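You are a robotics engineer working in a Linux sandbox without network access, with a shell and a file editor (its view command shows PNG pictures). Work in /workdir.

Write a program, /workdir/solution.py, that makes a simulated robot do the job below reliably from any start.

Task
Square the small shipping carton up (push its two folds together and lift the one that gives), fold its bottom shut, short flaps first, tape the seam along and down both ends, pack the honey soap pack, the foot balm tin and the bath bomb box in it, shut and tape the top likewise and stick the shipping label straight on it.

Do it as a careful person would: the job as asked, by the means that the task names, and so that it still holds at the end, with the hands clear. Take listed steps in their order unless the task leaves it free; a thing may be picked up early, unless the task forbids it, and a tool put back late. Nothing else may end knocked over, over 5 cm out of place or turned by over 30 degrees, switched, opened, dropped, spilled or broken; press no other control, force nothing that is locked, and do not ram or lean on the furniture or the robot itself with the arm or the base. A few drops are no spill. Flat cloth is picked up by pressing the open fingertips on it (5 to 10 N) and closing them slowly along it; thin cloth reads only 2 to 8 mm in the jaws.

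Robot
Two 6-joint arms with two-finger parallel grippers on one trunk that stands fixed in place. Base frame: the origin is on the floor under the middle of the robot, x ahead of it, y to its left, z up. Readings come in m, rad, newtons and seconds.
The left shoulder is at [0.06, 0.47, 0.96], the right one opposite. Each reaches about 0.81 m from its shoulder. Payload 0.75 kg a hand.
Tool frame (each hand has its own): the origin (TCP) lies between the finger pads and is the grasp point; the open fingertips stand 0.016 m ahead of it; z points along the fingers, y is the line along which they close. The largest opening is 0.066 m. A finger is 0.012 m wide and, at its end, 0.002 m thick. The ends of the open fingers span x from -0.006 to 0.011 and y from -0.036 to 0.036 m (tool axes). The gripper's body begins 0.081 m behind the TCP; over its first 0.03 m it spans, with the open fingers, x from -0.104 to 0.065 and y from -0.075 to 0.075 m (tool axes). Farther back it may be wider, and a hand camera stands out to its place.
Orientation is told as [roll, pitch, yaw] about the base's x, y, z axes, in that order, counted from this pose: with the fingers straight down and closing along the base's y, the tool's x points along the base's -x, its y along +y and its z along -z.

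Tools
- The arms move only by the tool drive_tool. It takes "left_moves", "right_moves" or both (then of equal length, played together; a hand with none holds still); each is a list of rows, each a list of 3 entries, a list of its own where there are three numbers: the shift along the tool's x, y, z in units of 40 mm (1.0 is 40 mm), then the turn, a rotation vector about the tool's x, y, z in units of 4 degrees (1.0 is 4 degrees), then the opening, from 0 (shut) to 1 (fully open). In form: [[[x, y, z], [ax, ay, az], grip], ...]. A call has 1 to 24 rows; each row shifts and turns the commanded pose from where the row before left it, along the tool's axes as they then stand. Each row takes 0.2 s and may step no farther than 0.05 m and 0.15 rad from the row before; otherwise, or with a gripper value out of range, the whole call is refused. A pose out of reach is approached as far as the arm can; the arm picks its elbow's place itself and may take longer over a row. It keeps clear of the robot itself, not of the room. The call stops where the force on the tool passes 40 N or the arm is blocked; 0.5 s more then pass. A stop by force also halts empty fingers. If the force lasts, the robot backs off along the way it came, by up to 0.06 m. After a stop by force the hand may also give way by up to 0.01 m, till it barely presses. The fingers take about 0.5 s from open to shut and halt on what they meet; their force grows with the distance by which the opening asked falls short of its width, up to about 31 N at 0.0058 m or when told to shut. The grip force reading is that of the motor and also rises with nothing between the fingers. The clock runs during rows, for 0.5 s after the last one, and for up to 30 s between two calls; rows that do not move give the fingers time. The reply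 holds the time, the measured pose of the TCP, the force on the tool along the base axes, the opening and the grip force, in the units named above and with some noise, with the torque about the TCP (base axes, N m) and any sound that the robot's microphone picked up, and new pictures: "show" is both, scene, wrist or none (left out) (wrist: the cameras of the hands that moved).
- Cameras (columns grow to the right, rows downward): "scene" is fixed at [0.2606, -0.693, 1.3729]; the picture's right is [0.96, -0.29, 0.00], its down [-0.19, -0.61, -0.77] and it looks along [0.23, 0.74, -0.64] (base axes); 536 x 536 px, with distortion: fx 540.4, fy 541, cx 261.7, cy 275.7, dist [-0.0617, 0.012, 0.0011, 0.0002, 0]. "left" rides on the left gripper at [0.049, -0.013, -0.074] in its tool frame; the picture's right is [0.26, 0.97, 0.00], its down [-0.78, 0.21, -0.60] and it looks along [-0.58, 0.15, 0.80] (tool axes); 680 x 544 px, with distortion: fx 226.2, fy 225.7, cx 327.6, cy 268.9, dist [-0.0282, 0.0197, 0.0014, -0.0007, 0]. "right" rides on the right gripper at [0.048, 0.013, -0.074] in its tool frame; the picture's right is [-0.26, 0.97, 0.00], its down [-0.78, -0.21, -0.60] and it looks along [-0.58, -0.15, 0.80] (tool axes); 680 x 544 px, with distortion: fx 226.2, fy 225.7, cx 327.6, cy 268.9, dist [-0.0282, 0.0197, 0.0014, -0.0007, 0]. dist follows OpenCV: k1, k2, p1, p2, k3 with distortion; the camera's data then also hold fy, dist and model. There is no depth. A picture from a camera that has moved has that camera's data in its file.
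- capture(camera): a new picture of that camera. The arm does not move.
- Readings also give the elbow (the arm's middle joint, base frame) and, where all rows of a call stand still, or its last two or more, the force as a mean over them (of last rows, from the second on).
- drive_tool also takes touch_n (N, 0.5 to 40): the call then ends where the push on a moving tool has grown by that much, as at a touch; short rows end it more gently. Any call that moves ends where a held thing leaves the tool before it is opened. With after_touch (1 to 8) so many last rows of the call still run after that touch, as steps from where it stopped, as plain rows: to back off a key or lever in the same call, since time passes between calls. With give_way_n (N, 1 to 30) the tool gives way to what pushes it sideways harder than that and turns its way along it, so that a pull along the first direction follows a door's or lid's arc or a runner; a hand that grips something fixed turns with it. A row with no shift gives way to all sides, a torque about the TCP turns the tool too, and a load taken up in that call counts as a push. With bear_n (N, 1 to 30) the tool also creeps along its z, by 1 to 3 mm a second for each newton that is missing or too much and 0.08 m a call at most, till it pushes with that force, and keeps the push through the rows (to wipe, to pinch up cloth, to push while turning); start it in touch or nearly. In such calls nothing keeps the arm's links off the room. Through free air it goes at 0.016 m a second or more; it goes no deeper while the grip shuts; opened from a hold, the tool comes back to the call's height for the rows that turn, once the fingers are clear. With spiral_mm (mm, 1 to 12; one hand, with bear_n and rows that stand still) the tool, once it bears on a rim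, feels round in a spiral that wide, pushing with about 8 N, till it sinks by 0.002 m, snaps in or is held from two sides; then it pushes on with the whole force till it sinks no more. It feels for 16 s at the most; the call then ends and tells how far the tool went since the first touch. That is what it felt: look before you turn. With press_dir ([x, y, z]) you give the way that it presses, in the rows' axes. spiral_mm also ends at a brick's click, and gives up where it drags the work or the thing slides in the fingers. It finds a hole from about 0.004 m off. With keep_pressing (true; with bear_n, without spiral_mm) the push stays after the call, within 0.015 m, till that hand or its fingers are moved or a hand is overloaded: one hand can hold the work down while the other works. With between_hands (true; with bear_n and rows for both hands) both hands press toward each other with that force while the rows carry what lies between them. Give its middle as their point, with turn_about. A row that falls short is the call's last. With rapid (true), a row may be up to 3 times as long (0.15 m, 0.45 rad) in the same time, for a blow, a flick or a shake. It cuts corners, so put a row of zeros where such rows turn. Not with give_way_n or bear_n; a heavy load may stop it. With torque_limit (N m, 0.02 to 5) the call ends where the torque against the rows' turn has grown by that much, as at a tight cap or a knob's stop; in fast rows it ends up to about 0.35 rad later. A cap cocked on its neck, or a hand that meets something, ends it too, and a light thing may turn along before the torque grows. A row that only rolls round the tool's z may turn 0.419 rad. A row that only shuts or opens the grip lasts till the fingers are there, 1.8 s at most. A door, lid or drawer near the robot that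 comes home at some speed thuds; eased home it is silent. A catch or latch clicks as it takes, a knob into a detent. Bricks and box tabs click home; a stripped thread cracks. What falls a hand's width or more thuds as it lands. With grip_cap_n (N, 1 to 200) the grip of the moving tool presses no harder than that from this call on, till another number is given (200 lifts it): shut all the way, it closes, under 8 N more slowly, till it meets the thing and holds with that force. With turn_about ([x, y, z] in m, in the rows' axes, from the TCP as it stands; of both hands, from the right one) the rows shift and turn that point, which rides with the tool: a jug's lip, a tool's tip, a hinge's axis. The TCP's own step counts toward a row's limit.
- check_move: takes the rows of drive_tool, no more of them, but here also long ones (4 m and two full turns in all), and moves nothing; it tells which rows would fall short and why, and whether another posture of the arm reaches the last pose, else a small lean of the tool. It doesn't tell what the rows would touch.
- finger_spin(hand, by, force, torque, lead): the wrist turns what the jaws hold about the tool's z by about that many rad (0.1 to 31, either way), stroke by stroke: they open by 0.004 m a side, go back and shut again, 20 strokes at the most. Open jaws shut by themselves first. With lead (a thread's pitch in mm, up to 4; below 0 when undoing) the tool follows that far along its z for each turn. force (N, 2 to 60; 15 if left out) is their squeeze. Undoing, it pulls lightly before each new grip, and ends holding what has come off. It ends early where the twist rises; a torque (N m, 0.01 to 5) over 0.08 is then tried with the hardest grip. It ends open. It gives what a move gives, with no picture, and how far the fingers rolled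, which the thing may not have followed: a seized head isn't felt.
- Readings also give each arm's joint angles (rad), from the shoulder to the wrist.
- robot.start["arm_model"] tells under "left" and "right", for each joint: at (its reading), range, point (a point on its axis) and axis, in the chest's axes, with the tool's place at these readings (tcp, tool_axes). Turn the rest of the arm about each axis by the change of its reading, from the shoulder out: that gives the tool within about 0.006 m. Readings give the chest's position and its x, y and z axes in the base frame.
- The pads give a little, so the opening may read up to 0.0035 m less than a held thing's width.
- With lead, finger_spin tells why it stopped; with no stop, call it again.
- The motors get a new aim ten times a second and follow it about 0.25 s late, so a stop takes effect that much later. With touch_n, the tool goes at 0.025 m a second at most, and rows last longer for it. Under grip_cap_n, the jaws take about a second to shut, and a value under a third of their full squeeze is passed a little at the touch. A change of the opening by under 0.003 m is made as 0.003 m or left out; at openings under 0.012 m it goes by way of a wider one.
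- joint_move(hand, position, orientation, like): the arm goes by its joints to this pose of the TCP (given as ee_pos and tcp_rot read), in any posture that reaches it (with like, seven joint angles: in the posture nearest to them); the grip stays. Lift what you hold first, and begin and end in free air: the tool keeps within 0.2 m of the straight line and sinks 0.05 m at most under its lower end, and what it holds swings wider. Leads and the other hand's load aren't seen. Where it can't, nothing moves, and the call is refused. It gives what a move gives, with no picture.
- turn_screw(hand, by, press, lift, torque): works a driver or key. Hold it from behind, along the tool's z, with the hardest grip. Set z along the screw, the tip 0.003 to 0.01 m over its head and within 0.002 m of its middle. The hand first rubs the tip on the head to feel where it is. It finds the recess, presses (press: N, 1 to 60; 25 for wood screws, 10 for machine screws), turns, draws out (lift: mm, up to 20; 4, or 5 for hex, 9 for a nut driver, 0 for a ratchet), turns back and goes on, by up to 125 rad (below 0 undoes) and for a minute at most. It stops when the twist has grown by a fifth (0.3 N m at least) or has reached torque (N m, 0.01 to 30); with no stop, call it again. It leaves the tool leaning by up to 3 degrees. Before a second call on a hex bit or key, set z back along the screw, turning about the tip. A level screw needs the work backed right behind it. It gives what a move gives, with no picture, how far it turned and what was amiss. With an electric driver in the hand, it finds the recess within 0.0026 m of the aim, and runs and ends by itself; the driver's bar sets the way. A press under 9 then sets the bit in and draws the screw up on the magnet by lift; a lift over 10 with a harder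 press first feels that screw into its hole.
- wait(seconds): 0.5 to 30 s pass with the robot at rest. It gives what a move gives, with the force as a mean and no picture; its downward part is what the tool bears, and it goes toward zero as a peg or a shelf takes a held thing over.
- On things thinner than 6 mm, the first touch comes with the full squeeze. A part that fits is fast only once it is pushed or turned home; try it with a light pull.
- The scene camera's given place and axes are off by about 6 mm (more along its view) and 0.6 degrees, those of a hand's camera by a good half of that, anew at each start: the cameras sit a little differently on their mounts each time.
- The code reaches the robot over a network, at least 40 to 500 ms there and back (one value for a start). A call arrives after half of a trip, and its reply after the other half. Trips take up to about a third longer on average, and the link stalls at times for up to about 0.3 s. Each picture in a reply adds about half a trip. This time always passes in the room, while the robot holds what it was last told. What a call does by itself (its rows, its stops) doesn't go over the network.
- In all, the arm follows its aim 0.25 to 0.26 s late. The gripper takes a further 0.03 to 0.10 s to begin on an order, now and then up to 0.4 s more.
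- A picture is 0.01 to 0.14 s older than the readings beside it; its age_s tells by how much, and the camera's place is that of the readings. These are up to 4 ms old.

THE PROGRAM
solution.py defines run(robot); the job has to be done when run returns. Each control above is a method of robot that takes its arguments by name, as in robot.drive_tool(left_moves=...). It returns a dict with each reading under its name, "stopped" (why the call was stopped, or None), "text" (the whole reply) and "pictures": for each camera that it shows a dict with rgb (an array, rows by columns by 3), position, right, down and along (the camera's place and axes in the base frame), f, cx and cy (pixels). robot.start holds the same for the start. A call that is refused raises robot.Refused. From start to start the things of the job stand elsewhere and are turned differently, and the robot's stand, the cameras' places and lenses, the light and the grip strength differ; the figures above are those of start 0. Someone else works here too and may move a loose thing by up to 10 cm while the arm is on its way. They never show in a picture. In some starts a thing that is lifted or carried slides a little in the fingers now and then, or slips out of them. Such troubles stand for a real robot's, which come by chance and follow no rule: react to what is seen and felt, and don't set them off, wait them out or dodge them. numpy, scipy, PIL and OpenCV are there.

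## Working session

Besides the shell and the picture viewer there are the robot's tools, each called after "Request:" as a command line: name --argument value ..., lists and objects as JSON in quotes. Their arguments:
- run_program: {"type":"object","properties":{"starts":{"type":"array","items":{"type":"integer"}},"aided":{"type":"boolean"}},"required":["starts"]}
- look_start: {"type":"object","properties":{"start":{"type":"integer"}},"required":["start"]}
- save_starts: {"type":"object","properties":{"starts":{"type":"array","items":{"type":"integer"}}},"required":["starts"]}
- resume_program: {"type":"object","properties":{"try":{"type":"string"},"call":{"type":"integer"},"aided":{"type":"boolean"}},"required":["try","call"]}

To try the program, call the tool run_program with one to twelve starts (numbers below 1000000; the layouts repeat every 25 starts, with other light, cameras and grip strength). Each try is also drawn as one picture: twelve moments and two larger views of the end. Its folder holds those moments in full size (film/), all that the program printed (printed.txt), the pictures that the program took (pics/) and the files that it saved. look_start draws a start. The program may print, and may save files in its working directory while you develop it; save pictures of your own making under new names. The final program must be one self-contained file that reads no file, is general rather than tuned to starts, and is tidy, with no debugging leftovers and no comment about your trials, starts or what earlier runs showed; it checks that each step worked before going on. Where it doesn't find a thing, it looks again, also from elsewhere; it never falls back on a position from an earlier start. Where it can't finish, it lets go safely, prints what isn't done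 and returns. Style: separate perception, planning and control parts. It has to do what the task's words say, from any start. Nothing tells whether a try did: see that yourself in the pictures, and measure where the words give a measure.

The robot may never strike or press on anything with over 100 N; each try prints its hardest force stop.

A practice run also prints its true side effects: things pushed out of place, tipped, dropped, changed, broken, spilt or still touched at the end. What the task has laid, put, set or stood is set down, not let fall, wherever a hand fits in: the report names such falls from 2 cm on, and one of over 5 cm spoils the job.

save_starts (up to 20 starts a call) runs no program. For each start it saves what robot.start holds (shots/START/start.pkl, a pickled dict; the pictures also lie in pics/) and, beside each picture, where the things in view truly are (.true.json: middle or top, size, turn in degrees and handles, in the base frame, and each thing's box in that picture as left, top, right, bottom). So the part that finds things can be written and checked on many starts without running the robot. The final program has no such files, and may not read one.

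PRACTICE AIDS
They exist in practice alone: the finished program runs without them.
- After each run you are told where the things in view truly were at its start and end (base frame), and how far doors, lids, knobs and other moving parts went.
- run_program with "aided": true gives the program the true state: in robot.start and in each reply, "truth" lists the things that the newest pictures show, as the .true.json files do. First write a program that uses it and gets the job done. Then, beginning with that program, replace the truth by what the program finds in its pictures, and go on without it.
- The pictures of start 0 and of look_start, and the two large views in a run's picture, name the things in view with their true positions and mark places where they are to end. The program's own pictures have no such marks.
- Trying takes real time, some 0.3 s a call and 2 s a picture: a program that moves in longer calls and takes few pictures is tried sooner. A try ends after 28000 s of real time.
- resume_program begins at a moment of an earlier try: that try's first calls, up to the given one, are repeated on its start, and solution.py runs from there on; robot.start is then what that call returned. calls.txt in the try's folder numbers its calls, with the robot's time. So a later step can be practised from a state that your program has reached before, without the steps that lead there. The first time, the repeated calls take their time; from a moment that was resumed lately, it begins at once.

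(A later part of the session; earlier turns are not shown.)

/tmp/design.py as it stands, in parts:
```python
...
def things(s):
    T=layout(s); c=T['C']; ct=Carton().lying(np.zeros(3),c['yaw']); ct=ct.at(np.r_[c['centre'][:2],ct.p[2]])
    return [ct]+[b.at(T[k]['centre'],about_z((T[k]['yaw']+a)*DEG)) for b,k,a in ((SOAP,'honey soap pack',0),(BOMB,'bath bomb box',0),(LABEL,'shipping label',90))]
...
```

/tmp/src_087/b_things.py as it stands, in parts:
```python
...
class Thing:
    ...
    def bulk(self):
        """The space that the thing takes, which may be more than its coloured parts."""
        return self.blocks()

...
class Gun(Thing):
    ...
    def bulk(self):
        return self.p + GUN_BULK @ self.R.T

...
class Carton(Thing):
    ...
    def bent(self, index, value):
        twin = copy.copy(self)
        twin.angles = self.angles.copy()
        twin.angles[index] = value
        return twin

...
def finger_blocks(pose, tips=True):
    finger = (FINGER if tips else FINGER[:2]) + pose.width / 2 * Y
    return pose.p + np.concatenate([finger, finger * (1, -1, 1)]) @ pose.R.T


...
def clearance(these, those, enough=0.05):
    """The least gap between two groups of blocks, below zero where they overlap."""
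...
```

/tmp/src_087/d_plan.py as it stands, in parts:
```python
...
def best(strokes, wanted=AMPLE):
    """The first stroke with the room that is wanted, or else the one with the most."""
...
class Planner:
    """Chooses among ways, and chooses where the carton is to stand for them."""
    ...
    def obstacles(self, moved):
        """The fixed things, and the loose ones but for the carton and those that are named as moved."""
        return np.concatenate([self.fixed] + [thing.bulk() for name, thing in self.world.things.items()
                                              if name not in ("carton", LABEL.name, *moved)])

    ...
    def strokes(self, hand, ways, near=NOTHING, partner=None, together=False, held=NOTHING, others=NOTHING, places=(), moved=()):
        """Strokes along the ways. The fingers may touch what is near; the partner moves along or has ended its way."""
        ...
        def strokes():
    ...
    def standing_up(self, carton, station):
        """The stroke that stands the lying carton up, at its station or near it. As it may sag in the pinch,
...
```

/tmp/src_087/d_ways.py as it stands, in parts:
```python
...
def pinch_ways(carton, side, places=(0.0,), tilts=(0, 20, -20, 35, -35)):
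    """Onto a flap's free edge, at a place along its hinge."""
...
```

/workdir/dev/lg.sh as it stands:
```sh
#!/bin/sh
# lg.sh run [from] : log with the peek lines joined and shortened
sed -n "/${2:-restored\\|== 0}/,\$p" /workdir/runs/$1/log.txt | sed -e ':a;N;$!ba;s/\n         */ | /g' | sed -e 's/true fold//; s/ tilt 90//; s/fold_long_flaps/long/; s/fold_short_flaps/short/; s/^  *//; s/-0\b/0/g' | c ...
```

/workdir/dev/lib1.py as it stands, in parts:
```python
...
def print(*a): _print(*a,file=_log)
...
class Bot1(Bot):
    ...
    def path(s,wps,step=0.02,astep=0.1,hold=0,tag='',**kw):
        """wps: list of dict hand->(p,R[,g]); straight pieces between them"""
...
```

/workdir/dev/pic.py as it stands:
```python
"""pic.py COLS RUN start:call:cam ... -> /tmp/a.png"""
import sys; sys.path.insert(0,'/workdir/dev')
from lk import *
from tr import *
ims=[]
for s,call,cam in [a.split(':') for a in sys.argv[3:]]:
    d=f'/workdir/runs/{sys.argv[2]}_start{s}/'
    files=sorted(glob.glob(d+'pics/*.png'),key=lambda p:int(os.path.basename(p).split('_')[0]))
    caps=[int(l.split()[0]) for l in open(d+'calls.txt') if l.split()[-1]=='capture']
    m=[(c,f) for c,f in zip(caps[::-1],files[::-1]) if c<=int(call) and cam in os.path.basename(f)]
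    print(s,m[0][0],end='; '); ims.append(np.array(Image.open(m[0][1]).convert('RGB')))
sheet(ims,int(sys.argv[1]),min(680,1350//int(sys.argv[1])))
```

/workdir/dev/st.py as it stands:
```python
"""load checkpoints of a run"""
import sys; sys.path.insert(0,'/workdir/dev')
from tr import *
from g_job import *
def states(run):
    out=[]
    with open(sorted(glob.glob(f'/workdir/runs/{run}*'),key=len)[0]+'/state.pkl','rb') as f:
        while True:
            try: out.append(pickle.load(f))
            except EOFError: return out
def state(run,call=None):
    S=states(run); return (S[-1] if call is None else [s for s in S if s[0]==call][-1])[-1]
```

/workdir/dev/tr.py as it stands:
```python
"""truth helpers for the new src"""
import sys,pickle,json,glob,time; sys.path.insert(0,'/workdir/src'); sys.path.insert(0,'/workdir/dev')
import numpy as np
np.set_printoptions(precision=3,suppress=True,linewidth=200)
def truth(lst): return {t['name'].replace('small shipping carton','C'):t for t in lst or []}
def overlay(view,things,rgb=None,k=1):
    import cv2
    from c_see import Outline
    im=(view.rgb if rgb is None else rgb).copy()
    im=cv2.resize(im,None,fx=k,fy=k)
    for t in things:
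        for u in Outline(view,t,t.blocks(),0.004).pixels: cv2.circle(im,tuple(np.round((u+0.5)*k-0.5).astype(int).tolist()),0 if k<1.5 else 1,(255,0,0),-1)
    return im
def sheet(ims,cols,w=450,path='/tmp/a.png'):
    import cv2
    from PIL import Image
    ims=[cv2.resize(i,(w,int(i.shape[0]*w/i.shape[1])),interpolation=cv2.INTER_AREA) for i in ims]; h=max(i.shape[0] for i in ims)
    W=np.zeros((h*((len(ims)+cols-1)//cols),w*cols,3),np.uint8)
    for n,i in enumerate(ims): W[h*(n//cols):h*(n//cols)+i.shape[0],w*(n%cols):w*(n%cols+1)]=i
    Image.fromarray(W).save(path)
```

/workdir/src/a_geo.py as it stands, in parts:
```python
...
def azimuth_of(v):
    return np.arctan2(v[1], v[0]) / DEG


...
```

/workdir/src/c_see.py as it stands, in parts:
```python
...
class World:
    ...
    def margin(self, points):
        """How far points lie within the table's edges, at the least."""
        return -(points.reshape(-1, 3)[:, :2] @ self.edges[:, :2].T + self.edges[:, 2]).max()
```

```bash
cd /workdir && sh dev/lg.sh 087_start23 '== 2' 200 | tail -32; echo; sh dev/lg.sh 087_start22 '== 2' 200 | head -60 | cut -c1-200
```

```text
File "/workdir/dev/devjob.py", line 139, in go
if not j.attempt(words,step): print('gave up at',words); break | ~~~~~~~~~^^^^^^^^^^^^
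File "/workdir/src/g_job.py", line 392, in attempt
step()
~~~~^^
File "/workdir/src/g_job.py", line 71, in stand_up
self.bring(lambda carton: iter([standing_up(carton)]), LYING_AZIMUTHS)
~~~~~~~~~~^^^^^^^^^^^^^^^^^^^^^^^^^^^^^^^^^^^^^^^^^^^^^^^^^^^^^^^^^^^^
File "/workdir/src/f_work.py", line 289, in bring
goal, most = self.plan.station(self.carton, work, azimuths) | ~~~~~~~~~~~~~~~~~^^^^^^^^^^^^^^^^^^^^^^^^^^^^^
File "/workdir/src/d_plan.py", line 445, in station
if room < 0.008 and (found := room_at(spot, floor := max(room, 0.03) + 0.0005)) > floor: | ~~~~~~~^^^^^^^^^^^^^^^^^^^^^^^^^^^^^^^^^^^^^^^^^^
File "/workdir/src/d_plan.py", line 436, in room_at
return self.room_for(carton.placed(spot, spot[2]), work, floor) | ~~~~~~~~~~~~~^^^^^^^^^^^^^^^^^^^^^^^^^^^^^^^^^^^^^^^^^^^
File "/workdir/src/d_plan.py", line 427, in room_for
strokes = work(carton)
File "/workdir/src/g_job.py", line 71, in <lambda>
self.bring(lambda carton: iter([standing_up(carton)]), LYING_AZIMUTHS) | ~~~~~~~~~~~^^^^^^^^
File "/workdir/src/g_job.py", line 65, in standing_up
return self.plan.standing_up(carton, self.folding_station) | ~~~~~~~~~~~~~~~~~~~~~^^^^^^^^^^^^^^^^^^^^^^^^^^^^^^
File "/workdir/src/d_plan.py", line 320, in standing_up
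return self.lugging(carton, *goals, lift=0.025, flip=flip) | ~~~~~~~~~~~~^^^^^^^^^^^^^^^^^^^^^^^^^^^^^^^^^^^^^^^
File "/workdir/src/d_plan.py", line 269, in lugging
if (carton.flap(side) < 20 and best(self.strokes(hand, [way])).room > max(self.floor, 0.0) | ~~~~^^^^^^^^^^^^^^^^^^^^^^^^^^^
File "/workdir/src/d_plan.py", line 111, in best
for stroke in strokes: | ^^^^^^^
File "/workdir/src/d_plan.py", line 146, in strokes
for qs in np.unwrap([linkage.postures(pose) for pose in way], axis=0).swapaxes(0, 1): | ~~~~~~~~~^^^^^^^^^^^^^^^^^^^^^^^^^^^^^^^^^^^^^^^^^^^^^^^^^^
p = asarray(p)
ValueError: setting an array element with a sequence. The requested array has an inhomogeneous shape after 1 dimensions. The detected shape was (2,) + inhomogeneous part.


== 2 square the carton up #364 t545 cpu50
confirm #372 t572 carton [386 -321 745] az-72.8 [1 0 -1 0 0] err[4 0 -1]~2  2.0 [0 0 ? 0] [0 0 ? 0] yaw -73.0 tilt 0 agree 0.94 0s
ready for bring #373 right room 8 to [354 -307 745] -90
drag:269 #374 R[335 -511 764] lag[0 1 1] a0.3 w0.0 F[0 0 1]
press [0 0 -2] #376 R[334 -511 763] lag[1 1 0] a0.3 w0.0 F[-1 0 14]
drag:272 #377 R[253 -475 764] lag[-4 3 -1] a0.7 w0.0 F[4 -2 9]
drag:273 #378 R[252 -476 813] lag[1 1 1] a0.3 w0.0 F[0 0 -2]
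locate #386 t589 carton [326 -295 746] az-80.7 [1 0 -1 0 0] err[3 0 -1]~1  2.0 [0 0 ? 0] [0 0 ? 0] yaw ? tilt ? agree 0.98 1s
confirm #396 t601 carton [325 -293 746] az-81.0 [2 0 -1 0 0] err[2 2 0]~1  2.0 [0 0 ? 0] [0 0 ? 0] yaw -81.0 tilt 0 agree 0.95 0s
ready for bring #398 right room 12 to [346 -292 746] -90
drag:269 #399 R[299 -130 766] lag[0 -1 -1] a0.5 w0.0 F[0 0 0]
press [0 0 -1] #401 R[299 -131 764] lag[0 0 0] a0.4 w0.0 F[0 0 9]
drag:272 #402 R[346 -126 764] lag[0 -1 -1] a0.4 w0.0 F[-4 -3 8]
drag:273 #403 R[349 -127 814] lag[-3 1 0] a0.2 w0.0 F[1 0 -1]
locate #413 t620 carton [352 -292 745] az-88.2 [1 0 -1 -1 0] err[3 1 -1]~2  2.0 [0 0 ? 0] [0 0 ? 0] yaw -88.0 tilt 0 agree 0.98 1s
confirm #421 t630 carton [352 -291 745] az-88.2 [1 0 -1 -1 0] err[3 2 -1]~1  2.0 [0 0 ? 0] [0 0 ? 0] yaw -88.0 tilt 0 agree 0.92 0s
ready for bring #423 right room 12 to [335 -125 745] -88
drag:269 #424 R[352 -291 768] lag[0 1 -3] a0.2 w0.0 F[-2 -2 10]
press [0 0 3] #426 R[351 -292 768] lag[1 1 0] a0.5 w0.0 F[0 -1 6]
drag:272 #427 R[333 -126 768] lag[2 1 0] a0.2 w0.0 F[0 -3 4]
drag:273 #428 R[331 -125 818] lag[1 -1 0] a0.2 w0.0 F[0 0 -2]
locate #437 t650 carton [333 -130 745] az-101.8 [1 0 -1 -1 0] err[2 0 -1]~1  2.0 [0 0 ? 0] [0 0 ? 0] yaw -102.0 tilt 0 agree 0.92 1s
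confirm #445 t658 carton [333 -129 745] az-101.6 [1 0 -1 -1 0] err[2 1 -1]~2  2.0 [0 0 ? 0] [0 0 ? 0] yaw -102.0 tilt 0 agree 0.95 0s
ready for bring #446 right room 8 to [353 -118 745] -90
drag:269 #447 R[403 -313 765] lag[0 1 0] a0.3 w0.0 F[0 0 2]
press [0 0 -2] #449 R[402 -313 763] lag[1 2 0] a0.2 w0.0 F[-1 -2 11]
drag:272 #450 R[458 -286 763] lag[0 3 1] a0.3 w0.0 F[-4 -2 9]
drag:273 #451 R[457 -287 811] lag[1 1 2] a0.2 w0.0 F[0 1 -2]
locate #458 t672 carton [366 -111 745] az-94.9 [1 0 -1 -1 1] err[3 1 -2]~1  2.0 [0 0 ? 0] [0 0 ? 0] yaw ? tilt ? agree 0.93 1s
confirm #466 t680 carton [366 -111 745] az-95.2 [1 0 -1 -1 1] err[3 1 -1]~2  2.0 [0 0 ? 0] [0 0 ? 0] yaw -95.0 tilt 0 agree 0.95 0s
ready for bring #469 left room 8 to [354 -110 745] -90
drag:269 #470 L[379 55 765] lag[2 -1 0] a0.2 w0.0 F[0 -1 1]
press [0 0 -1] #472 L[378 55 763] lag[3 -2 1] a0.6 w0.0 F[-2 4 12]
drag:272 #473 L[355 53 764] lag[-1 2 0] a0.3 w0.0 F[4 -1 6]
drag:273 #474 L[350 49 815] lag[4 4 -1] a0.7 w0.0 F[0 1 -1]
locate #481 t695 carton [346 -111 745] az-92.5 [1 0 -1 -1 1] err[2 2 -1]~1  2.0 [0 0 ? 0] [0 0 ? 0] yaw -93.0 tilt 0 agree 0.96 1s
confirm #490 t706 carton [345 -112 746] az-92.5 [1 0 -1 -1 1] err[1 1 -1]~1  2.0 [0 0 ? 0] [0 0 ? 0] yaw -93.0 tilt 0 agree 0.89 0s
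ready for bring #494 right room 8 to [340 -115 746] -90
drag:269 #495 R[247 58 763] lag[0 0 2] a0.5 w0.0 F[-1 -1 2]
press [0 0 -2] #497 R[247 58 763] lag[0 0 0] a0.5 w0.0 F[0 -2 11]
drag:272 #498 R[237 51 764] lag[-2 -1 -1] a0.2 w0.0 F[4 4 4]
drag:273 #499 R[235 56 816] lag[3 -4 -2] a0.5 w0.0 F[0 1 -1]
locate #507 t727 carton [338 -118 745] az-90.5 [0 1 -1 -1 1] err[2 0 -2]~2  2.0 [0 0 ? 0] [0 0 ? 0] yaw -91.0 tilt 0 agree 0.98 1s
confirm #519 t740 carton [338 -118 745] az-90.5 [1 1 -1 -1 1] err[2 1 -1]~2  2.0 [0 0 0 0] [0 0 0 0] yaw -91.0 tilt 0 agree 0.96 0s
ready for square_up #525 right room 12 
open_out:41 #526 R[338 -328 758] lag[-2 1 0] a0.5 w65.7 F[-2 -2 4] L[337 90 758] lag[2 -2 -1] a0.2 w65.9 F[-1 0 2]
press [0 0 1] [0 0 0] #528 L[337 90 757] lag[3 -2 1] a0.6 w65.7 F[-1 2 9] R[337 -328 758] lag[-2 2 0] a0.3 w65.7 F[1 -1 11]
open_out:44 #529 R[338 -328 758] lag[-3 1 1] a0.5 w65.9 F[-1 0 -2]
open_out:45 #532 R[336 -328 811] lag[0 -1 -1] a0.2 w65.9 F[0 0 1] L[334 79 758] lag[6 4 0] a0.7 w65.9 F[0 -1 3]
open_out:46 #533 L[336 88 792] lag[3 0 0] a0.5 w65.9 F[1 -1 -1] R[336 -329 850] lag[-1 0 0] a0.4 w65.9 F[0 0 -1]
locate #541 t773 carton [334 -111 767] az-91.1 [18 1 -1 -1 1] err[1 1 -2]~1  19.4 [0 0 0 0] [0 0 0 0] yaw -91.0 tilt 0 agree 0.94 2s
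confirm #551 t783 carton [335 -111 768] az-91.3 [19 1 -1 -1 1] err[1 1 -1]~1  19.4 [0 0 0 0] [0 0 0 0] yaw -91.0 tilt 0 agree 0.85 0s
ready for square_up #559 right room 7 
bend:52 #560 R[331 -283 802] lag[0 1 0] a0.2 w65.9 F[-1 0 0] L[339 93 758] lag[0 -1 -1] a0.4 w65.7 F[-3 3 5]
press [0 0 0] #561 L[340 94 758] lag[0 -2 -1] a0.5 w65.2 F[-4 5 17]
bend:56 #562 R[331 -215 866] lag[1 -1 0] a0.3 w65.9 F[0 -2 -1] L[341 87 758] lag[-2 0 -1] a0.3 w65.9 F[-1 8 6]
bend:57 #563 R[334 -121 902] lag[0 -1 -1] a0.2 w65.9 F[0 -4 7] L[340 92 757] lag[0 1 -2] a0.6 w65.9 F[1 1 6]
press [0 0 2] #565 R[335 -120 901] lag[-1 -3 1] a0.1 w66.1 F[1 -3 14]
bend:59 #566 L[341 213 915] lag[1 0 0] a0.4 w65.9 F[2 -2 -1]
bend:60 #568 R[336 -94 951] lag[-1 0 0] a0.4 w65.9 F[-2 0 -2]
```

```bash
cd /workdir && cat src/b_things.py
```

```text
from a_geo import *

# ======================================================================
# The things of the job, as groups of blocks
# ======================================================================

TABLE = 0.74
CARD = 0.0035
LENGTH, WIDTH, FLAP = 0.22, 0.15, 0.076
RIGHT, LEFT, FAR, NEAR = range(4)
LEVEL, AJAR, BENT, SPLAYED = 81, 52, 35, -38
HINGE_HEIGHT = np.array([0.0505, 0.0505, 0.047, 0.047])
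CORNER_SIGNS = np.array(list(itertools.product((-1.0, 1.0), repeat=3)))
BLOCK_EDGES = np.array([(a, a + bit) for a in range(8) for bit in (1, 2, 4) if not a & bit])
NOTHING = np.zeros((0, 8, 3))


def block(centre, *halves):
    """The eight corners of a block with these half edges."""
    return centre + CORNER_SIGNS @ np.array(halves)


def box(x, y, z):
    """A block between these limits, given in mm."""
    low, high = np.array([x, y, z]).T / 1000
    return block((low + high) / 2, *np.diag(high - low) / 2)


def drum(x, y, radius, z):
    """An upright cylinder made of blocks, given in mm."""
    side = radius * np.tan(np.pi / 16)
    return [box((-radius, radius), (-side, side), z) @ about_z(k * np.pi / 8) + np.array([x, y, 0]) / 1000
            for k in range(8)]


class Thing:
    """A rigid thing with its place p and axes R. Its cover has none of its colours, but may hide them."""

    viewing_distance = 0.22

    def __init__(self, name, colours, shape, symmetry=360, cover=NOTHING):
        self.name, self.colours, self.shape, self.symmetry = name, colours, np.array(shape), symmetry
        self.cover = np.array(cover)
        self.p, self.R = np.zeros(3), np.eye(3)
        self.step_axes = np.eye(3)

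    def blocks(self):
        return self.p + self.shape @ self.R.T

    def bulk(self):
        """The space that the thing takes, which may be more than its coloured parts."""
        return self.blocks()

    def at(self, p, R=None):
        twin = copy.copy(self)
        twin.p, twin.R = np.array(p, float), self.R if R is None else R
        return twin

    def moved(self, step):
        return self.at(self.p + self.step_axes @ step[:3], turn(self.step_axes @ step[3:6]) @ self.R)

    def resting(self, level=TABLE):
        return self.at(self.p + (level - self.bulk()[..., 2].min()) * Z)

    def lies(self):
        """The ways in which the thing may lie after a fall: as it did, or a box on its narrow side."""
        if self.name not in GOODS_NAMES or not self.symmetry:
            return [self]
        return [self, Thing(self.name, self.colours, self.shape[..., (0, 2, 1)], 180).at(self.p, self.R).resting()]

    def carried(self, start, end):
        """The thing after the hand that holds it has gone from one pose to another."""
        pose = Pose(self.p, self.R).carried(start, end)
        return self.at(pose.p, pose.R)

    @property
    def middle(self):
        return self.p

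    @property
    def top(self):
        return self.blocks()[..., 2].max()

    def centred(self, place, R=None):
        """The thing with its middle above a place of the table."""
        twin = self.at(self.p, R)
        return twin.at(twin.p + np.append(place[:2] - twin.middle[:2], 0))


class Gun(Thing):
    """The tape gun. Its origin is in its roller; x runs from the handle to the nose, y toward the tape roll."""

    viewing_distance = 0.3

    def bulk(self):
        return self.p + GUN_BULK @ self.R.T

    def lies(self):
        return [self, self.centred(self.middle, self.R * (1, -1, -1) @ about_y(4 * DEG)).resting()]

    @property
    def middle(self):
        return self.bulk().mean((0, 1))


class Carton(Thing):
    """Four walls and eight flaps. Its x runs along the seam, its z toward the flaps that are worked on.

    The angles, in degrees, are the fold between the right and the near wall (90: square), the upper
    flaps and the lower flaps (0: in line with their wall, 90: shut).
    """

    def __init__(self):
        super().__init__("carton", ("card", "tape"), [], 180)
        self.angles = np.array([2.0] + [0.0] * 8)

    def bent(self, index, value):
        twin = copy.copy(self)
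        twin.angles = self.angles.copy()
        twin.angles[index] = value
        return twin

    def folded(self, side, angle):
        return self.bent(1 + np.asarray(side), angle)

    def flap(self, side):
        return self.angles[1 + np.asarray(side)]

    def moved(self, step):
        return super().moved(step).bent(slice(None), self.angles + step[6:] / DEG)

    @property
    def fold(self):
        return self.angles[0]

    @property
    def flat(self):
        return self.fold < 10

    @property
    def shut(self):
        return self.angles[1:5].min() > BENT

    @property
    def across(self):
        return self.R @ heading(self.fold)

    @property
    def middle(self):
        return self.p + WIDTH / 2 * self.across

    def wall(self, side):
        """The middle of a wall's inner face, the wall's direction and its outward normal."""
        seam, across = self.R[:, 0], self.across
        place, along = ((-WIDTH * across, seam), (WIDTH * across, -seam),
                        (LENGTH * seam, across), (-LENGTH * seam, -across))[side]
        return self.middle + place / 2, along, cross(along, self.R[:, 2])

    def hinge(self, side):
        """The middle of an upper flap's hinge, the hinge's direction and the wall's outward normal."""
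        place, along, out = self.wall(side)
        return place + out * CARD / 2 + HINGE_HEIGHT[side] * self.R[:, 2], along, out

    def flap_axes(self, side, angle):
        """The direction from an upper flap's hinge to its edge, and the normal of its outer face."""
        out, up, a = self.wall(side)[2], self.R[:, 2], angle * DEG
        return np.cos(a) * up - np.sin(a) * out, np.sin(a) * up + np.cos(a) * out

    def blocks(self):
        found = np.empty((3, 4, 8, 3))
        for side in range(4):
            place, along, out = self.wall(side)
            place, half = place + out * CARD / 2, (LENGTH if side < FAR else WIDTH) / 2
            found[0, side] = block(place, along * half, self.R[:, 2] * HINGE_HEIGHT[side], out * CARD / 2)
            for row, up in ((1, self.R[:, 2]), (2, -self.R[:, 2])):
                a = self.angles[4 * row - 3 + side] * DEG
                way = np.cos(a) * up - np.sin(a) * out
                found[row, side] = block(place + HINGE_HEIGHT[side] * up + way * FLAP / 2, along * (half - CARD),
                                         way * FLAP / 2, cross(along, way) * CARD / 2)
        return found.reshape(12, 8, 3)

    def inside(self):
        return block(self.middle, LENGTH / 2 * self.R[:, 0], WIDTH / 2 * self.across, HINGE_HEIGHT[FAR] * self.R[:, 2])

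    def lying(self, place, azimuth):
        """The carton on its right wall, with the seam along an azimuth."""
        seam = heading(azimuth)
        return self.centred(place, np.stack([seam, Z, cross(seam, Z)], 1)).resting()

    def standing(self, place, azimuth):
        return self.centred(place, about_z(azimuth * DEG)).resting()

    def upended(self):
        """The square carton that lies on its worked flaps, told with the other flaps as the upper ones."""
        other = Carton().bent(slice(None), np.concatenate([[90], self.angles[5:], self.angles[1:5]]))
        return other.standing(self.middle, wrap(self.azimuth + 50, 180) - 50)

    def placed(self, place, azimuth):
        return self.centred(place, about_z((azimuth - self.azimuth) * DEG) @ self.R)

    @property
    def azimuth(self):
        return azimuth_of(self.R[:, 0])


def seam_point(carton, along=0.0, across=0.0, up=0.0):
    """A point counted from the middle of the shut flaps' outer face."""
    return carton.middle + carton.R @ np.array([along, across, HINGE_HEIGHT[RIGHT] + CARD / 2 + up])


SOAP = Thing("honey soap pack", ("yellow",), [box((-39, 39), (-24, 24), (-14, 13))], 180)
BOMB = Thing("bath bomb box", ("purple",), [box((-26, 26), (-26, 26), (-21, 21))], 90)
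TIN = Thing("foot balm tin", ("green", "white"), drum(0, 0, 26.5, (-15.5, 15.5)), 0)
GOODS = (SOAP, TIN, BOMB)
GOODS_NAMES = [good.name for good in GOODS]

# The label's x runs from its free end into the feeder.
LABEL = Thing("label", ("white",), [box((-57, 57), (-38, 38), (-0.1, 0.1))], 180)
LABEL_LEVEL = TABLE + 0.075
FEEDER = Thing("feeder", (), [box((-33, 85), (-60, 60), (-75, 0)), box((-57, 57), (-38, 38), (-1, 1))])

HANDLE = box((-295, -168), (22, 42), (-14, 14))
STRIP = block(np.array([-0.036, 0.0385, 0.0]), 0.056 * heading(120), 0.0005 * heading(30), 0.024 * Z)
ROLL = Thing("tape gun", ("tape",), drum(0, 0, 52.5, (-24, 24)), 0)
ROLL_IN_GUN = np.array([-0.107, 0.059, 0.0])
SIDE_PLATE = [box((-186, -72), (5, 81), (-29, -26)), box((-72, -45), (3, 66), (-29, -26))]
GUN = Gun("tape gun", ("blue", "tape"), [HANDLE, *(ROLL.shape + ROLL_IN_GUN)], cover=SIDE_PLATE)
BARE_HANDLE = Thing("tape gun", ("blue",), [HANDLE - HANDLE.mean(0)], 180)
GUN_FROM_AHEAD = Gun(GUN.name, GUN.colours, [*GUN.shape, STRIP, *drum(0, 0, 12, (-24, 24))])
GUN_BULK = np.array([HANDLE, box((-55, 12), (-12, 30), (-29, 29)), box((-175, -55), (-5, 112), (-29, 26))])

LEAFLET = Thing("leaflet", ("white", "card", "tape"),
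                [block(np.array([0, 0, 0.1325]), 0.21 * Y, np.array([0.07, 0, 0.1325]), np.array([0.001, 0, -0.0005]))], 0)

# The robot: a hand's body in tool axes, and the trunk with the arms' pedestals.
HAND_BODY = np.array([box((-22, 22), (-75, 75), (-90, -65)), box((40, 65), (-25, 25), (-88, -60)),
                      box((-108, -60), (-22, 22), (-125, -78)), box((-60, 40), (-20, 20), (-120, -80)),
                      box((-35, 35), (-35, 35), (-230, -90))])
TRUNK = np.array([box((-200, 172), (-600, 600), (770, 835)), box((-60, 150), (380, 560), (835, 1000)),
                  box((-60, 150), (-560, -380), (835, 1000))])
TABLE_TOP = np.array([box((0, 2000), (-2000, 2000), (0, 1000 * TABLE))])
FINGER = np.array([box((-28, 28), (0, 22), (-65, -30)), box((-19, 19), (0, 13), (-30, -5)),
                   box((-9, 11), (0, 6), (-5, 16))])


def finger_blocks(pose, tips=True):
    finger = (FINGER if tips else FINGER[:2]) + pose.width / 2 * Y
    return pose.p + np.concatenate([finger, finger * (1, -1, 1)]) @ pose.R.T


def body_blocks(linkage, q):
    """The hand's body and the forearm."""
    points, lines, p, R = linkage.chain(q)
    forearm = block((points[2] + points[3]) / 2, (points[3] - points[2]) * 0.55, 0.035 * lines[1],
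                    0.035 * cross(lines[1], lines[3]))
    return np.concatenate([p + HAND_BODY @ R.T, forearm[None]])


def arm_blocks(linkage, q, width):
    return np.concatenate([body_blocks(linkage, q), finger_blocks(linkage.forward(q).but(width=width))])


def clearance(these, those, enough=0.05):
    """The least gap between two groups of blocks, below zero where they overlap."""
    rough = np.maximum(these.min(1)[:, None] - those.max(1), those.min(1) - these.max(1)[:, None]).max(2)
    i, j = np.nonzero(rough < enough)
    if not len(i):
        return enough
    a, b = these[i], those[j]
    edges = np.concatenate([a[:, (4, 2, 1)] - a[:, :1], b[:, (4, 2, 1)] - b[:, :1]], 1)
    normals = np.cross(*(edges[:, k] for k in np.triu_indices(6, 1)))
    apart = np.abs(normals @ (a.mean(1) - b.mean(1))[..., None])[..., 0] - np.abs(normals @ edges.swapaxes(1, 2)).sum(2) / 2
    apart = (apart - 1e-12) / (np.linalg.norm(normals, axis=2) + 1e-12)
    return min(enough, np.maximum(apart.max(1), rough[i, j]).min())
```

```bash
cd /workdir && export OMP_NUM_THREADS=1 && sh dev/lg.sh 087_start23 '== 2' 200 | grep -v '^drag\|^press\|^open_out\|^bend' | head -24 | cut -c1-170; echo ...; sh dev/lg.sh 087_start22 '== 3' 200 | head -30 | cut -c1-190; cat > /tmp/c1.py <<'E'
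import sys; sys.path.insert(0,'/workdir/dev')
from st import *
for run in ('087_start23','087_start22'):
    S=states(run)
    print(run,[(s[0],s[4]) for s in S if s[4] in (2,3)])
E
python3 /tmp/c1.py
```

```text
== 2 square the carton up #163 t242 cpu27
confirm #170 t273 carton [291 -345 745] az-89.5 [1 0 0 0 0] err[1 -2 -2]~1  2.0 [0 0 ? 0] [0 0 ? 0] yaw ? tilt ? agree 0.79 0s
ready for bring #171 right room 8 to [318 -253 745] -89
locate #184 t291 carton [318 -252 745] az-89.3 [1 0 0 0 0] err[1 0 -2]~2  2.0 [0 0 ? 0] [0 0 ? 0] yaw -89.0 tilt 0 agree 0.91 1s
confirm #196 t304 carton [317 -252 745] az-89.5 [1 0 0 0 0] err[0 0 -1]~2  2.0 [0 0 0 0] [0 0 0 0] yaw -89.0 tilt 0 agree 0.95 0s
ready for square_up #204 right room 8 
locate #220 t346 carton [312 -245 766] az-89.6 [17 0 0 0 1] err[1 -2 -2]~3  19.1 [0 0 0 0] [0 0 0 0] yaw -90.0 tilt 0 agree 0.93 1s
confirm #229 t355 carton [313 -245 766] az-89.7 [18 0 0 0 1] err[1 -1 -2]~2  19.1 [0 0 0 0] [0 0 0 0] yaw -90.0 tilt 0 agree 0.78 0s
ready for square_up #234 right room 5 
locate #250 t393 carton [314 -175 817] az-89.7 [81 0 1 0 0] err[2 -1 0]~1  80.6 [0 0 0 0] [? 0 0 0] yaw -89.0 tilt 0 agree 0.90 2s
== 3 stand it up #250 t393 cpu57
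Traceback (most recent call last):
File "/workdir/dev/devjob.py", line 139, in go
if not j.attempt(words,step): print('gave up at',words); break | ~~~~~~~~~^^^^^^^^^^^^
File "/workdir/src/g_job.py", line 392, in attempt
step()
~~~~^^
File "/workdir/src/g_job.py", line 71, in stand_up
self.bring(lambda carton: iter([standing_up(carton)]), LYING_AZIMUTHS)
~~~~~~~~~~^^^^^^^^^^^^^^^^^^^^^^^^^^^^^^^^^^^^^^^^^^^^^^^^^^^^^^^^^^^^
File "/workdir/src/f_work.py", line 289, in bring
goal, most = self.plan.station(self.carton, work, azimuths) | ~~~~~~~~~~~~~~~~~^^^^^^^^^^^^^^^^^^^^^^^^^^^^^
File "/workdir/src/d_plan.py", line 445, in station
if room < 0.008 and (found := room_at(spot, floor := max(room, 0.03) + 0.0005)) > floor: | ~~~~~~~^^^^^^^^^^^^^^^^^^^^^^^^^^^^^^^^^^^^^^^^^^
...
== 3 stand it up #576 t829 cpu91
confirm #587 t870 carton [336 -40 817] az-91.9 [81 1 0 0 2] err[2 1 -1]~1  80.7 [0 0 0 0] [0 0 0 0] yaw -91.0 tilt 0 agree 0.88 0s
!! FAILED the work is out of reach make_way:153 < ready:163 < ready:110 < bring:292 < stand_up:71 #587
let_go:201 #589 L[190 68 855] lag[0 -3 4] a0.3 w56.0 F[0 -1 0]
free_hands:346 #590 L[171 64 906] lag[0 -1 1] a0.4 w56.0 F[0 0 -1]
let_go:201 #591 R[325 -451 1093] lag[-1 1 -5] a0.8 w65.9 F[0 0 0]
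free_hands:346 #592 R[320 -451 1152] lag[-2 1 0] a0.4 w65.9 F[-1 0 -1]
locate #602 t918 carton [335 -40 817] az-91.2 [80 1 -1 1 2] err[1 1 -1]~1  80.7 [0 0 0 0] [0 0 0 0] yaw -91.0 tilt 0 agree 0.83 1s
!! FAILED the work is out of reach make_way:153 < ready:163 < ready:110 < bring:292 < stand_up:71 #602
let_go:201 #604 L[281 66 1005] lag[-1 -3 -1] a0.3 w65.9 F[0 -1 0]
free_hands:346 #605 L[272 82 1058] lag[1 -2 2] a0.3 w65.9 F[0 0 -1]
let_go:201 #606 R[271 -138 1000] lag[2 0 4] a1.0 w65.9 F[0 0 1]
free_hands:346 #607 R[263 -152 1052] lag[0 1 4] a0.4 w65.9 F[0 1 -1]
locate #615 t960 carton [335 -40 817] az-91.2 [80 2 -1 1 2] err[1 1 -1]~1  80.7 [0 0 0 0] [? 0 0 0] yaw -91.0 tilt 0 agree 0.84 1s
!! FAILED the work is out of reach make_way:153 < ready:163 < ready:110 < bring:292 < stand_up:71 #615
let_go:201 #617 L[280 63 999] lag[0 -1 5] a0.8 w65.9 F[0 0 0]
free_hands:346 #618 L[272 77 1054] lag[1 0 0] a0.5 w65.9 F[-2 1 -1]
let_go:201 #619 R[271 -139 999] lag[2 0 4] a0.6 w65.9 F[0 0 0]
free_hands:346 #620 R[262 -152 1053] lag[0 0 2] a0.1 w65.9 F[1 0 -1]
locate #628 t1003 carton [335 -40 817] az-91.2 [80 2 -1 2 2] err[1 1 -1]~1  80.7 [0 0 0 0] [? 0 0 0] yaw -91.0 tilt 0 agree 0.83 1s
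!! FAILED the work is out of reach make_way:153 < ready:163 < ready:110 < bring:292 < stand_up:71 #628
== end #628 t1003 cpu634
087_start23 [(163, 2), (171, 2), (184, 2), (204, 2), (220, 2), (234, 2), (250, 2), (250, 3)]
087_start22 [(364, 2), (373, 2), (386, 2), (398, 2), (413, 2), (423, 2), (437, 2), (446, 2), (458, 2), (469, 2), (481, 2), (494, 2), (507, 2), (525, 2), (541, 2), (559, 2), (576, 2), (576, 3), (602, 3), (615, 3), (628, 3)]
```

```bash
cd /workdir && export OMP_NUM_THREADS=1 && cat > /tmp/c1.py <<'E'
import sys,time; sys.path.insert(0,'/workdir/dev')
from st import *
mm=lambda v:(np.array(v)*1e3).round().astype(int)
for run,call in (('087_start23',250),('087_start22',576)):
    s=state(run,call); w=s['world']; P=Planner(w); c=w.carton; st=s['folding_station']
    print(run,'carton',mm(c.middle),c.azimuth,c.angles.round(),'station',mm(st.middle),st.azimuth)
    for n,t in w.things.items(): print('  ',n,mm(t.p),round(azimuth_of(t.R[:,0])))
    print('  leaflet',mm(w.leaflet.p),'edge',w.margin(np.array([0.0,-0.1,0])))
    for f in (c.fold,90):
        cc=c.bent(0,f)
        t0=time.time(); k=P.standing_up(cc,st); print(' fold',f,'room',k.room,k.hand,time.time()-t0, mm(cc.middle))
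        blocks=cc.blocks()
        for hand, side in (("left", NEAR), ("right", FAR), ("left", LEFT), ("right", RIGHT)):
            o=[]
            for way in pinch_ways(cc, side, (0.0, 0.025, -0.025), (0, 20, -20, 35, -35, 48, -48)):
                r=best(P.strokes(hand,[way])).room; cl=clearance(way[1].p + HAND_BODY @ way[1].R.T, blocks, 0.01)
                o.append('%d'%(r*1e3) if cl>0.003 else 'x')
            print('   ',hand,side,' '.join(o))
        print('  clearance',clearance(blocks,P.obstacles(()),0.1), [ (n,round(clearance(blocks,t.bulk(),0.1),3)) for n,t in w.things.items() if n!='carton'], clearance(blocks,TRUNK,0.1))
E
python3 /tmp/c1.py; PYTHONPATH=dev python3 dev/pic.py 2 087 23:248:scene 22:574:scene
```

```text
087_start23 carton [ 314 -175  817] -89.73298972169302 [81. -0.  1.  0.  0.  0.  1.  1.  1.] station [330  20 866] -45.0
   carton [ 314 -163  743] -90
   honey soap pack [420 327 754] -67
   bath bomb box [596 326 761] 166
   label [509 -90 815] 13
   foot balm tin [497 350 755] 156
   tape gun [ 587 -604  768] 8
   feeder [509 -90 815] 13
  leaflet [ 703 -309  740] edge -0.17999999999999997
 fold 80.81260123128514 room -0.009973722917952057 left 0.34113478660583496 [ 314 -175  817]
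    left 3 -16 -16 -22 -22 -41 -55 -52 -49 -56 -74 -36 -64 -35 -35 -43 -43 -28 -28 -40 x x x -15 -39 x -50 -61 -61 x x -20 x x x 2 -11 x -65 -13 -13 x x
    right 2 -80 -60 -55 -38 -67 -85 -118 -16 -93 -16 -13 -13 -49 -52 -62 -37 -74 -56 -22 x x x -30 -36 x -31 -15 -15 x -50 -34 x x x -42 -58 x -20 -11 0 x x
    left 1 -76 -76 -51 -51 -100 -100 -150 -150 -125 -125 -175 -175 -22 -22 -19 -19 -27 -27 -199 x x x -224 x x x x -19 x x x x x x -260 x x x x -19 x x
    right 0 -114 -114 -111 -111 -116 -116 -121 -121 -119 -119 -123 -123 -116 -116 -118 -118 -113 -113 -12 x x x -17 x x x x -12 x x x x x x -25 x x x x -22 x x
  clearance 0.00946928662845803 [('honey soap pack', 0.1), ('bath bomb box', 0.1), ('label', np.float64(0.009)), ('foot balm tin', 0.1), ('tape gun', 0.1), ('feeder', np.float64(0.009))] 0.01800876376810644
 fold 90 room 0.000458552121354398 right 0.35307765007019043 [ 314 -163  818]
    left 3 -12 -12 -19 -19 -37 -51 -48 -45 -51 -70 -32 -60 -35 -35 -45 -45 -27 -27 -35 x -46 x -10 -36 x -56 -12 -12 x x -16 x x x 7 -8 x -16 -29 -29 x x
    right 2 -76 -56 -51 -35 -65 -81 -118 -16 -93 -18 -13 -16 -22 -22 -12 -12 -16 -16 -23 x x x -31 -42 x -35 -35 -10 x -13 -36 x x x -44 -65 x -15 -7 7 x x
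    left 1 -52 -52 -28 -28 -77 -77 -126 -126 -102 -102 -151 -151 -17 -17 -17 -17 -22 -22 x x x x -200 x x x x -17 x x x x x x -236 x x x x -17 x x
    right 0 -114 -114 -111 -111 -116 -116 -121 -121 -119 -119 -123 -123 -116 -116 -118 -118 -113 -113 -12 x x x -17 x x x x -12 x x x x x x -25 x x x x -22 x x
  clearance 0.014847264574093555 [('honey soap pack', 0.1), ('bath bomb box', 0.1), ('label', np.float64(0.015)), ('foot balm tin', 0.1), ('tape gun', 0.1), ('feeder', np.float64(0.015))] 0.017988768864442346
087_start22 carton [335 -40 817] -91.13487600436572 [81.  1. -0.  0.  2. -0.  1.  5.  0.] station [355 -20 866] -64.99999999999999
   carton [336 -28 743] -91
   honey soap pack [495 425 754] 174
   bath bomb box [495 325 761] 162
   label [529   6 815] -3
   foot balm tin [595 425 756] 175
   tape gun [ 569 -626  769] 22
   feeder [529   6 815] -3
  leaflet [ 648 -287  740] edge -0.17999999999999997
 fold 80.55447913822104 room 0.0034843206359447265 right 0.36606788635253906 [335 -40 817]
    left 3 -63 -82 -83 -73 -39 -57 -50 -51 -57 -73 -38 -63 -22 -25 -23 -13 -21 -25 -41 x x x -17 -41 x -21 -45 -29 x -13 -22 x x x 2 -13 x -32 -62 -40 x x
    right 2 -20 -20 -17 -17 -23 -23 -21 -29 -25 -30 -21 -29 -50 -51 -63 -37 -14 -14 -18 x x x -26 -54 x -40 -40 -16 x x -36 x x x -39 -76 x -21 -11 3 x x
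    left 1 -16 -16 -16 -16 -16 -16 -25 -32 -16 -26 -31 -31 -16 -16 -16 -16 -16 -16 -57 x x x -81 x x x x -16 x x x x x x -119 x x x x -17 x x
    right 0 -12 -12 -117 -117 -17 -17 -31 -31 -23 -23 -44 -44 -113 -113 -110 -110 -115 -115 -24 x x x -47 x x x x -106 x x x x x x -82 x x x x -108 x x
  clearance 0.019712728663076485 [('honey soap pack', 0.1), ('bath bomb box', 0.1), ('label', np.float64(0.02)), ('foot balm tin', 0.1), ('tape gun', 0.1), ('feeder', np.float64(0.02))] 0.03581502784135411
 fold 90 room 0.007251261555654809 left 0.39290690422058105 [336 -28 818]
    left 3 -58 -78 -82 -70 -34 -53 -48 -46 -53 -71 -33 -59 -27 -27 -27 -13 -27 -27 -36 x x x -11 -36 x -22 -50 -30 x x -16 x x x 7 -8 x -34 -67 -42 x x
    right 2 -77 -57 -52 -35 -65 -82 -21 -29 -21 -29 -21 -28 -46 -48 -60 -32 -71 -52 -18 x -14 x -26 -53 x -35 -35 -10 x x -35 x x x -38 -74 x -16 -6 8 x x
    left 1 -14 -14 -14 -14 -14 -14 -14 -26 -14 -21 -25 -32 -14 -14 -14 -14 -14 -14 x x x x -57 x x -14 x -15 x x x x x x -94 x x x x -15 x x
    right 0 -12 -12 -117 -117 -17 -17 -31 -31 -23 -23 -44 -44 -113 -113 -110 -110 -115 -115 -24 x x x -47 x x x x -106 x x x x x x -82 x x x x -108 x x
  clearance 0.03077594247684882 [('honey soap pack', 0.1), ('bath bomb box', 0.1), ('label', np.float64(0.032)), ('foot balm tin', 0.1), ('tape gun', 0.1), ('feeder', np.float64(0.031))] 0.03581502784135411Traceback (most recent call last):
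  File "/workdir/dev/pic.py", line 3, in <module>
    from lk import *
  File "/workdir/dev/lk.py", line 3, in <module>
    from st import *
  File "/workdir/dev/st.py", line 4, in <module>
    from g_job import *
  File "/workdir/src/g_job.py", line 1, in <module>
    from f_work import *
  File "/workdir/src/f_work.py", line 1, in <module>
    from e_ctl import *
  File "/workdir/src/e_ctl.py", line 1, in <module>
    from d_plan import *
  File "/workdir/src/d_plan.py", line 1, in <module>
    from d_ways import *
  File "/workdir/src/d_ways.py", line 1, in <module>
    from c_see import *
  File "/workdir/src/c_see.py", line 1, in <module>
    from b_things import *
  File "/workdir/src/b_things.py", line 1, in <module>
    from a_geo import *
  File "/workdir/src/a_geo.py", line 6, in <module>
    import cv2
ModuleNotFoundError: No module named 'cv2'
```

View /tmp/a.png

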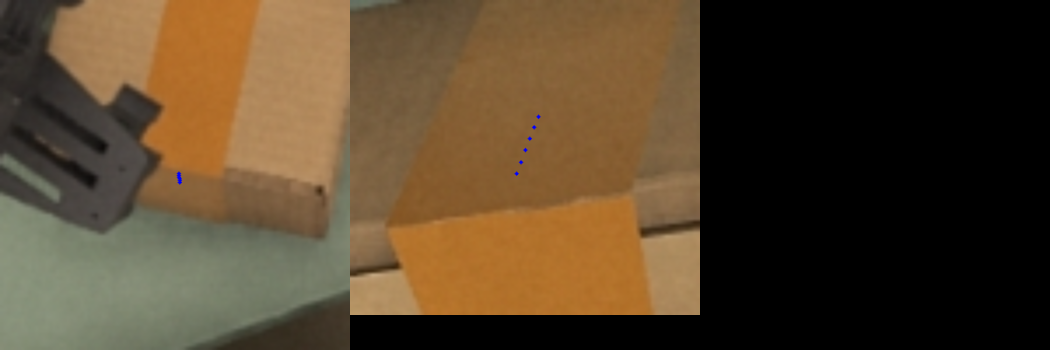

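```bash
cd /workdir && export OMP_NUM_THREADS=1 && python3 dev/pic.py 2 087 23:248:scene 22:574:scene
```

```text
23 248; 22 574; 
```

View /tmp/a.png

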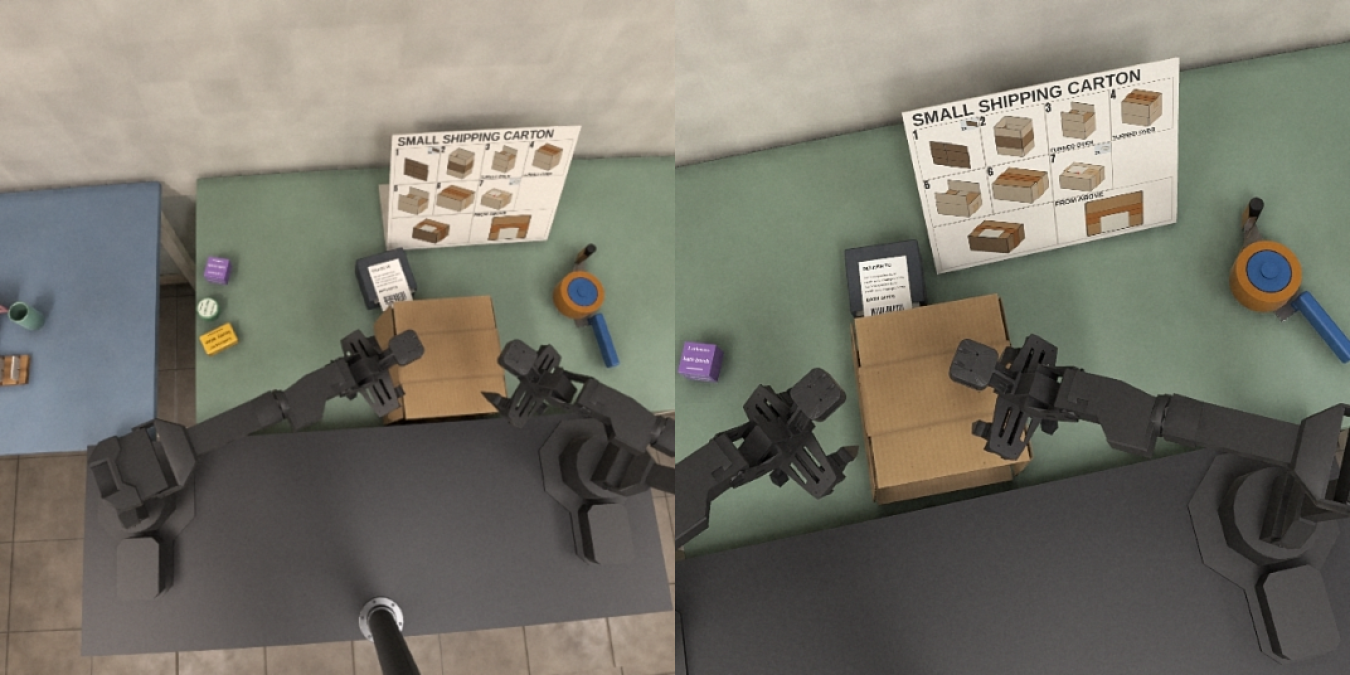

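```bash
cd /workdir && export OMP_NUM_THREADS=1 && cat > /tmp/c2.py <<'E'
import sys,time; sys.path.insert(0,'/workdir/dev')
from st import *
mm=lambda v:(np.array(v)*1e3).round().astype(int)
for run,call in (('087_start23',250),('087_start22',576)):
    s=state(run,call); w=s['world']; P=Planner(w); c=w.carton; st=s['folding_station']
    blocks=c.blocks()
    for hand, side,sg in (("left", NEAR,1), ("right", FAR,-1)):
        print(run,hand)
        others=np.delete(blocks,[4+side,side],0)
        for tilt in (35,42,48,54,60,66):
            o=[]
            for place in (0,-0.025,-0.04,-0.055):
                t=[]
                for way in pinch_ways(c, side, (sg*place,), (sg*tilt,)):
                    r=best(P.strokes(hand,[way])).room; cl=clearance(way[1].p + HAND_BODY @ way[1].R.T, blocks, 0.03)
                    fc=min(clearance(finger_blocks(p),others,0.03) for p in way)
                    t.append('%3d/%2d/%2d'%(r*1e3,cl*1e3,fc*1e3))
                o.append(' '.join(t))
            print('  tilt',tilt,' | '.join(o))
E
python3 /tmp/c2.py
```

```text
087_start23 left
  tilt 35 -40/15/23 -64/-2/23 | -15/20/ 3 -39/11/ 3 |   0/20/-9 -24/20/-9 |  12/28/-10 -10/28/-10
  tilt 42 -29/11/15 -49/-9/15 |  -4/13/-2 -24/13/-2 |   9/16/-13  -9/16/-13 |  12/26/-12   5/26/-12
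  tilt 48 -20/ 6/ 9 -36/-9/ 9 |   2/ 7/-7 -11/ 7/-7 |  12/14/-15   3/14/-15 |  12/25/-12  12/25/-12
  tilt 54 -16/ 3/ 7 -23/-9/ 7 |   4/ 1/-13   1/ 1/-13 |  12/13/-16  12/13/-16 |  12/25/-13  12/25/-13
  tilt 60 -15/-2/ 6 -13/-9/ 6 |   5/ 0/-18   6/ 0/-18 |  12/11/-17  12/11/-17 |  12/24/-13  12/24/-13
  tilt 66 -15/-9/ 6 -13/-10/ 6 |   6/-2/-18   7/-2/-18 |  12/11/-17  12/11/-17 |  12/25/-12  12/25/-12
087_start23 right
  tilt 35 -31/ 0/16 -31/17/16 | -15/15/-4 -15/21/-4 | -24/27/-5   0/27/-5 | -10/30/-18  -2/30/-18
  tilt 42 -19/-5/ 9 -19/13/ 9 | -24/15/-9  -5/15/-9 |  -9/25/-7  -1/25/-7 |  -4/30/-19  -4/30/-19
  tilt 48 -36/-5/ 2 -20/ 7/ 2 | -11/13/-13   0/13/-13 |  -3/24/-8  -3/24/-8 |  -5/30/-20  -5/30/-20
  tilt 54 -22/-5/-1 -15/ 0/-1 |  -1/11/-18  -1/11/-18 |  -3/23/-9  -3/23/-9 |  -6/30/-20  -6/30/-20
  tilt 60 -13/-6/-2 -15/-6/-2 |  -2/10/-22  -2/10/-22 |  -4/23/-9  -4/23/-9 |  -7/30/-20  -7/30/-20
  tilt 66 -12/-13/-2 -14/-13/-2 |  -2/ 9/-23  -2/ 9/-23 |  -5/23/-9  -5/23/-9 |  -7/30/-20  -7/30/-20
087_start22 left
  tilt 35 -41/13/24 -66/-4/24 | -17/19/ 4 -41/ 9/ 4 |  -2/18/-7 -26/18/-7 |  12/25/-9 -11/25/-9
  tilt 42 -31/ 9/16 -51/-10/16 |  -6/12/-1 -26/11/-1 |   8/14/-12 -12/14/-12 |  12/24/-10   2/24/-10
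  tilt 48 -22/ 5/11 -38/-11/11 |   2/ 5/-6 -13/ 5/-6 |  12/11/-16   0/11/-16 |  12/22/-11  12/22/-11
  tilt 54 -13/ 1/ 9 -25/-10/ 9 |  11/-1/-12   0/-1/-12 |  12/10/-19  12/10/-19 |  12/22/-11  12/22/-11
  tilt 60  -4/-2/ 8 -12/-10/ 8 |  12/-3/-16  12/-3/-16 |  12/ 9/-19  12/ 9/-19 |  12/22/-11  12/22/-11
  tilt 66  -2/-8/ 7  -2/-11/ 7 |  12/-4/-17  12/-4/-17 |  12/ 8/-20  12/ 8/-20 |  12/22/-11  12/22/-11
087_start22 right
  tilt 35 -65/ 0/17 -40/17/17 | -40/13/-3 -16/21/-3 | -25/26/-6  -1/26/-6 | -10/30/-16  12/30/-16
  tilt 42 -49/-6/10 -30/13/10 | -24/14/-8  -5/14/-8 | -10/24/-8   9/24/-8 |   4/30/-18  12/30/-18
  tilt 48 -36/-7/ 3 -21/ 7/ 3 | -11/12/-12   3/12/-12 |   3/23/-10  12/23/-10 |  12/30/-19  12/30/-19
  tilt 54 -22/-6/ 0 -12/ 0/ 0 |   2/10/-17  12/10/-17 |  12/22/-10  12/22/-10 |  12/30/-19  12/30/-19
  tilt 60  -8/-6/-1  -6/-6/-1 |  12/ 8/-22  12/ 8/-22 |  12/21/-11  12/21/-11 |  12/30/-19  12/30/-19
  tilt 66  -3/-13/-1  -3/-13/-1 |  12/ 8/-24  11/ 8/-24 |  12/21/-11  12/21/-11 |  12/30/-19  12/30/-19
```

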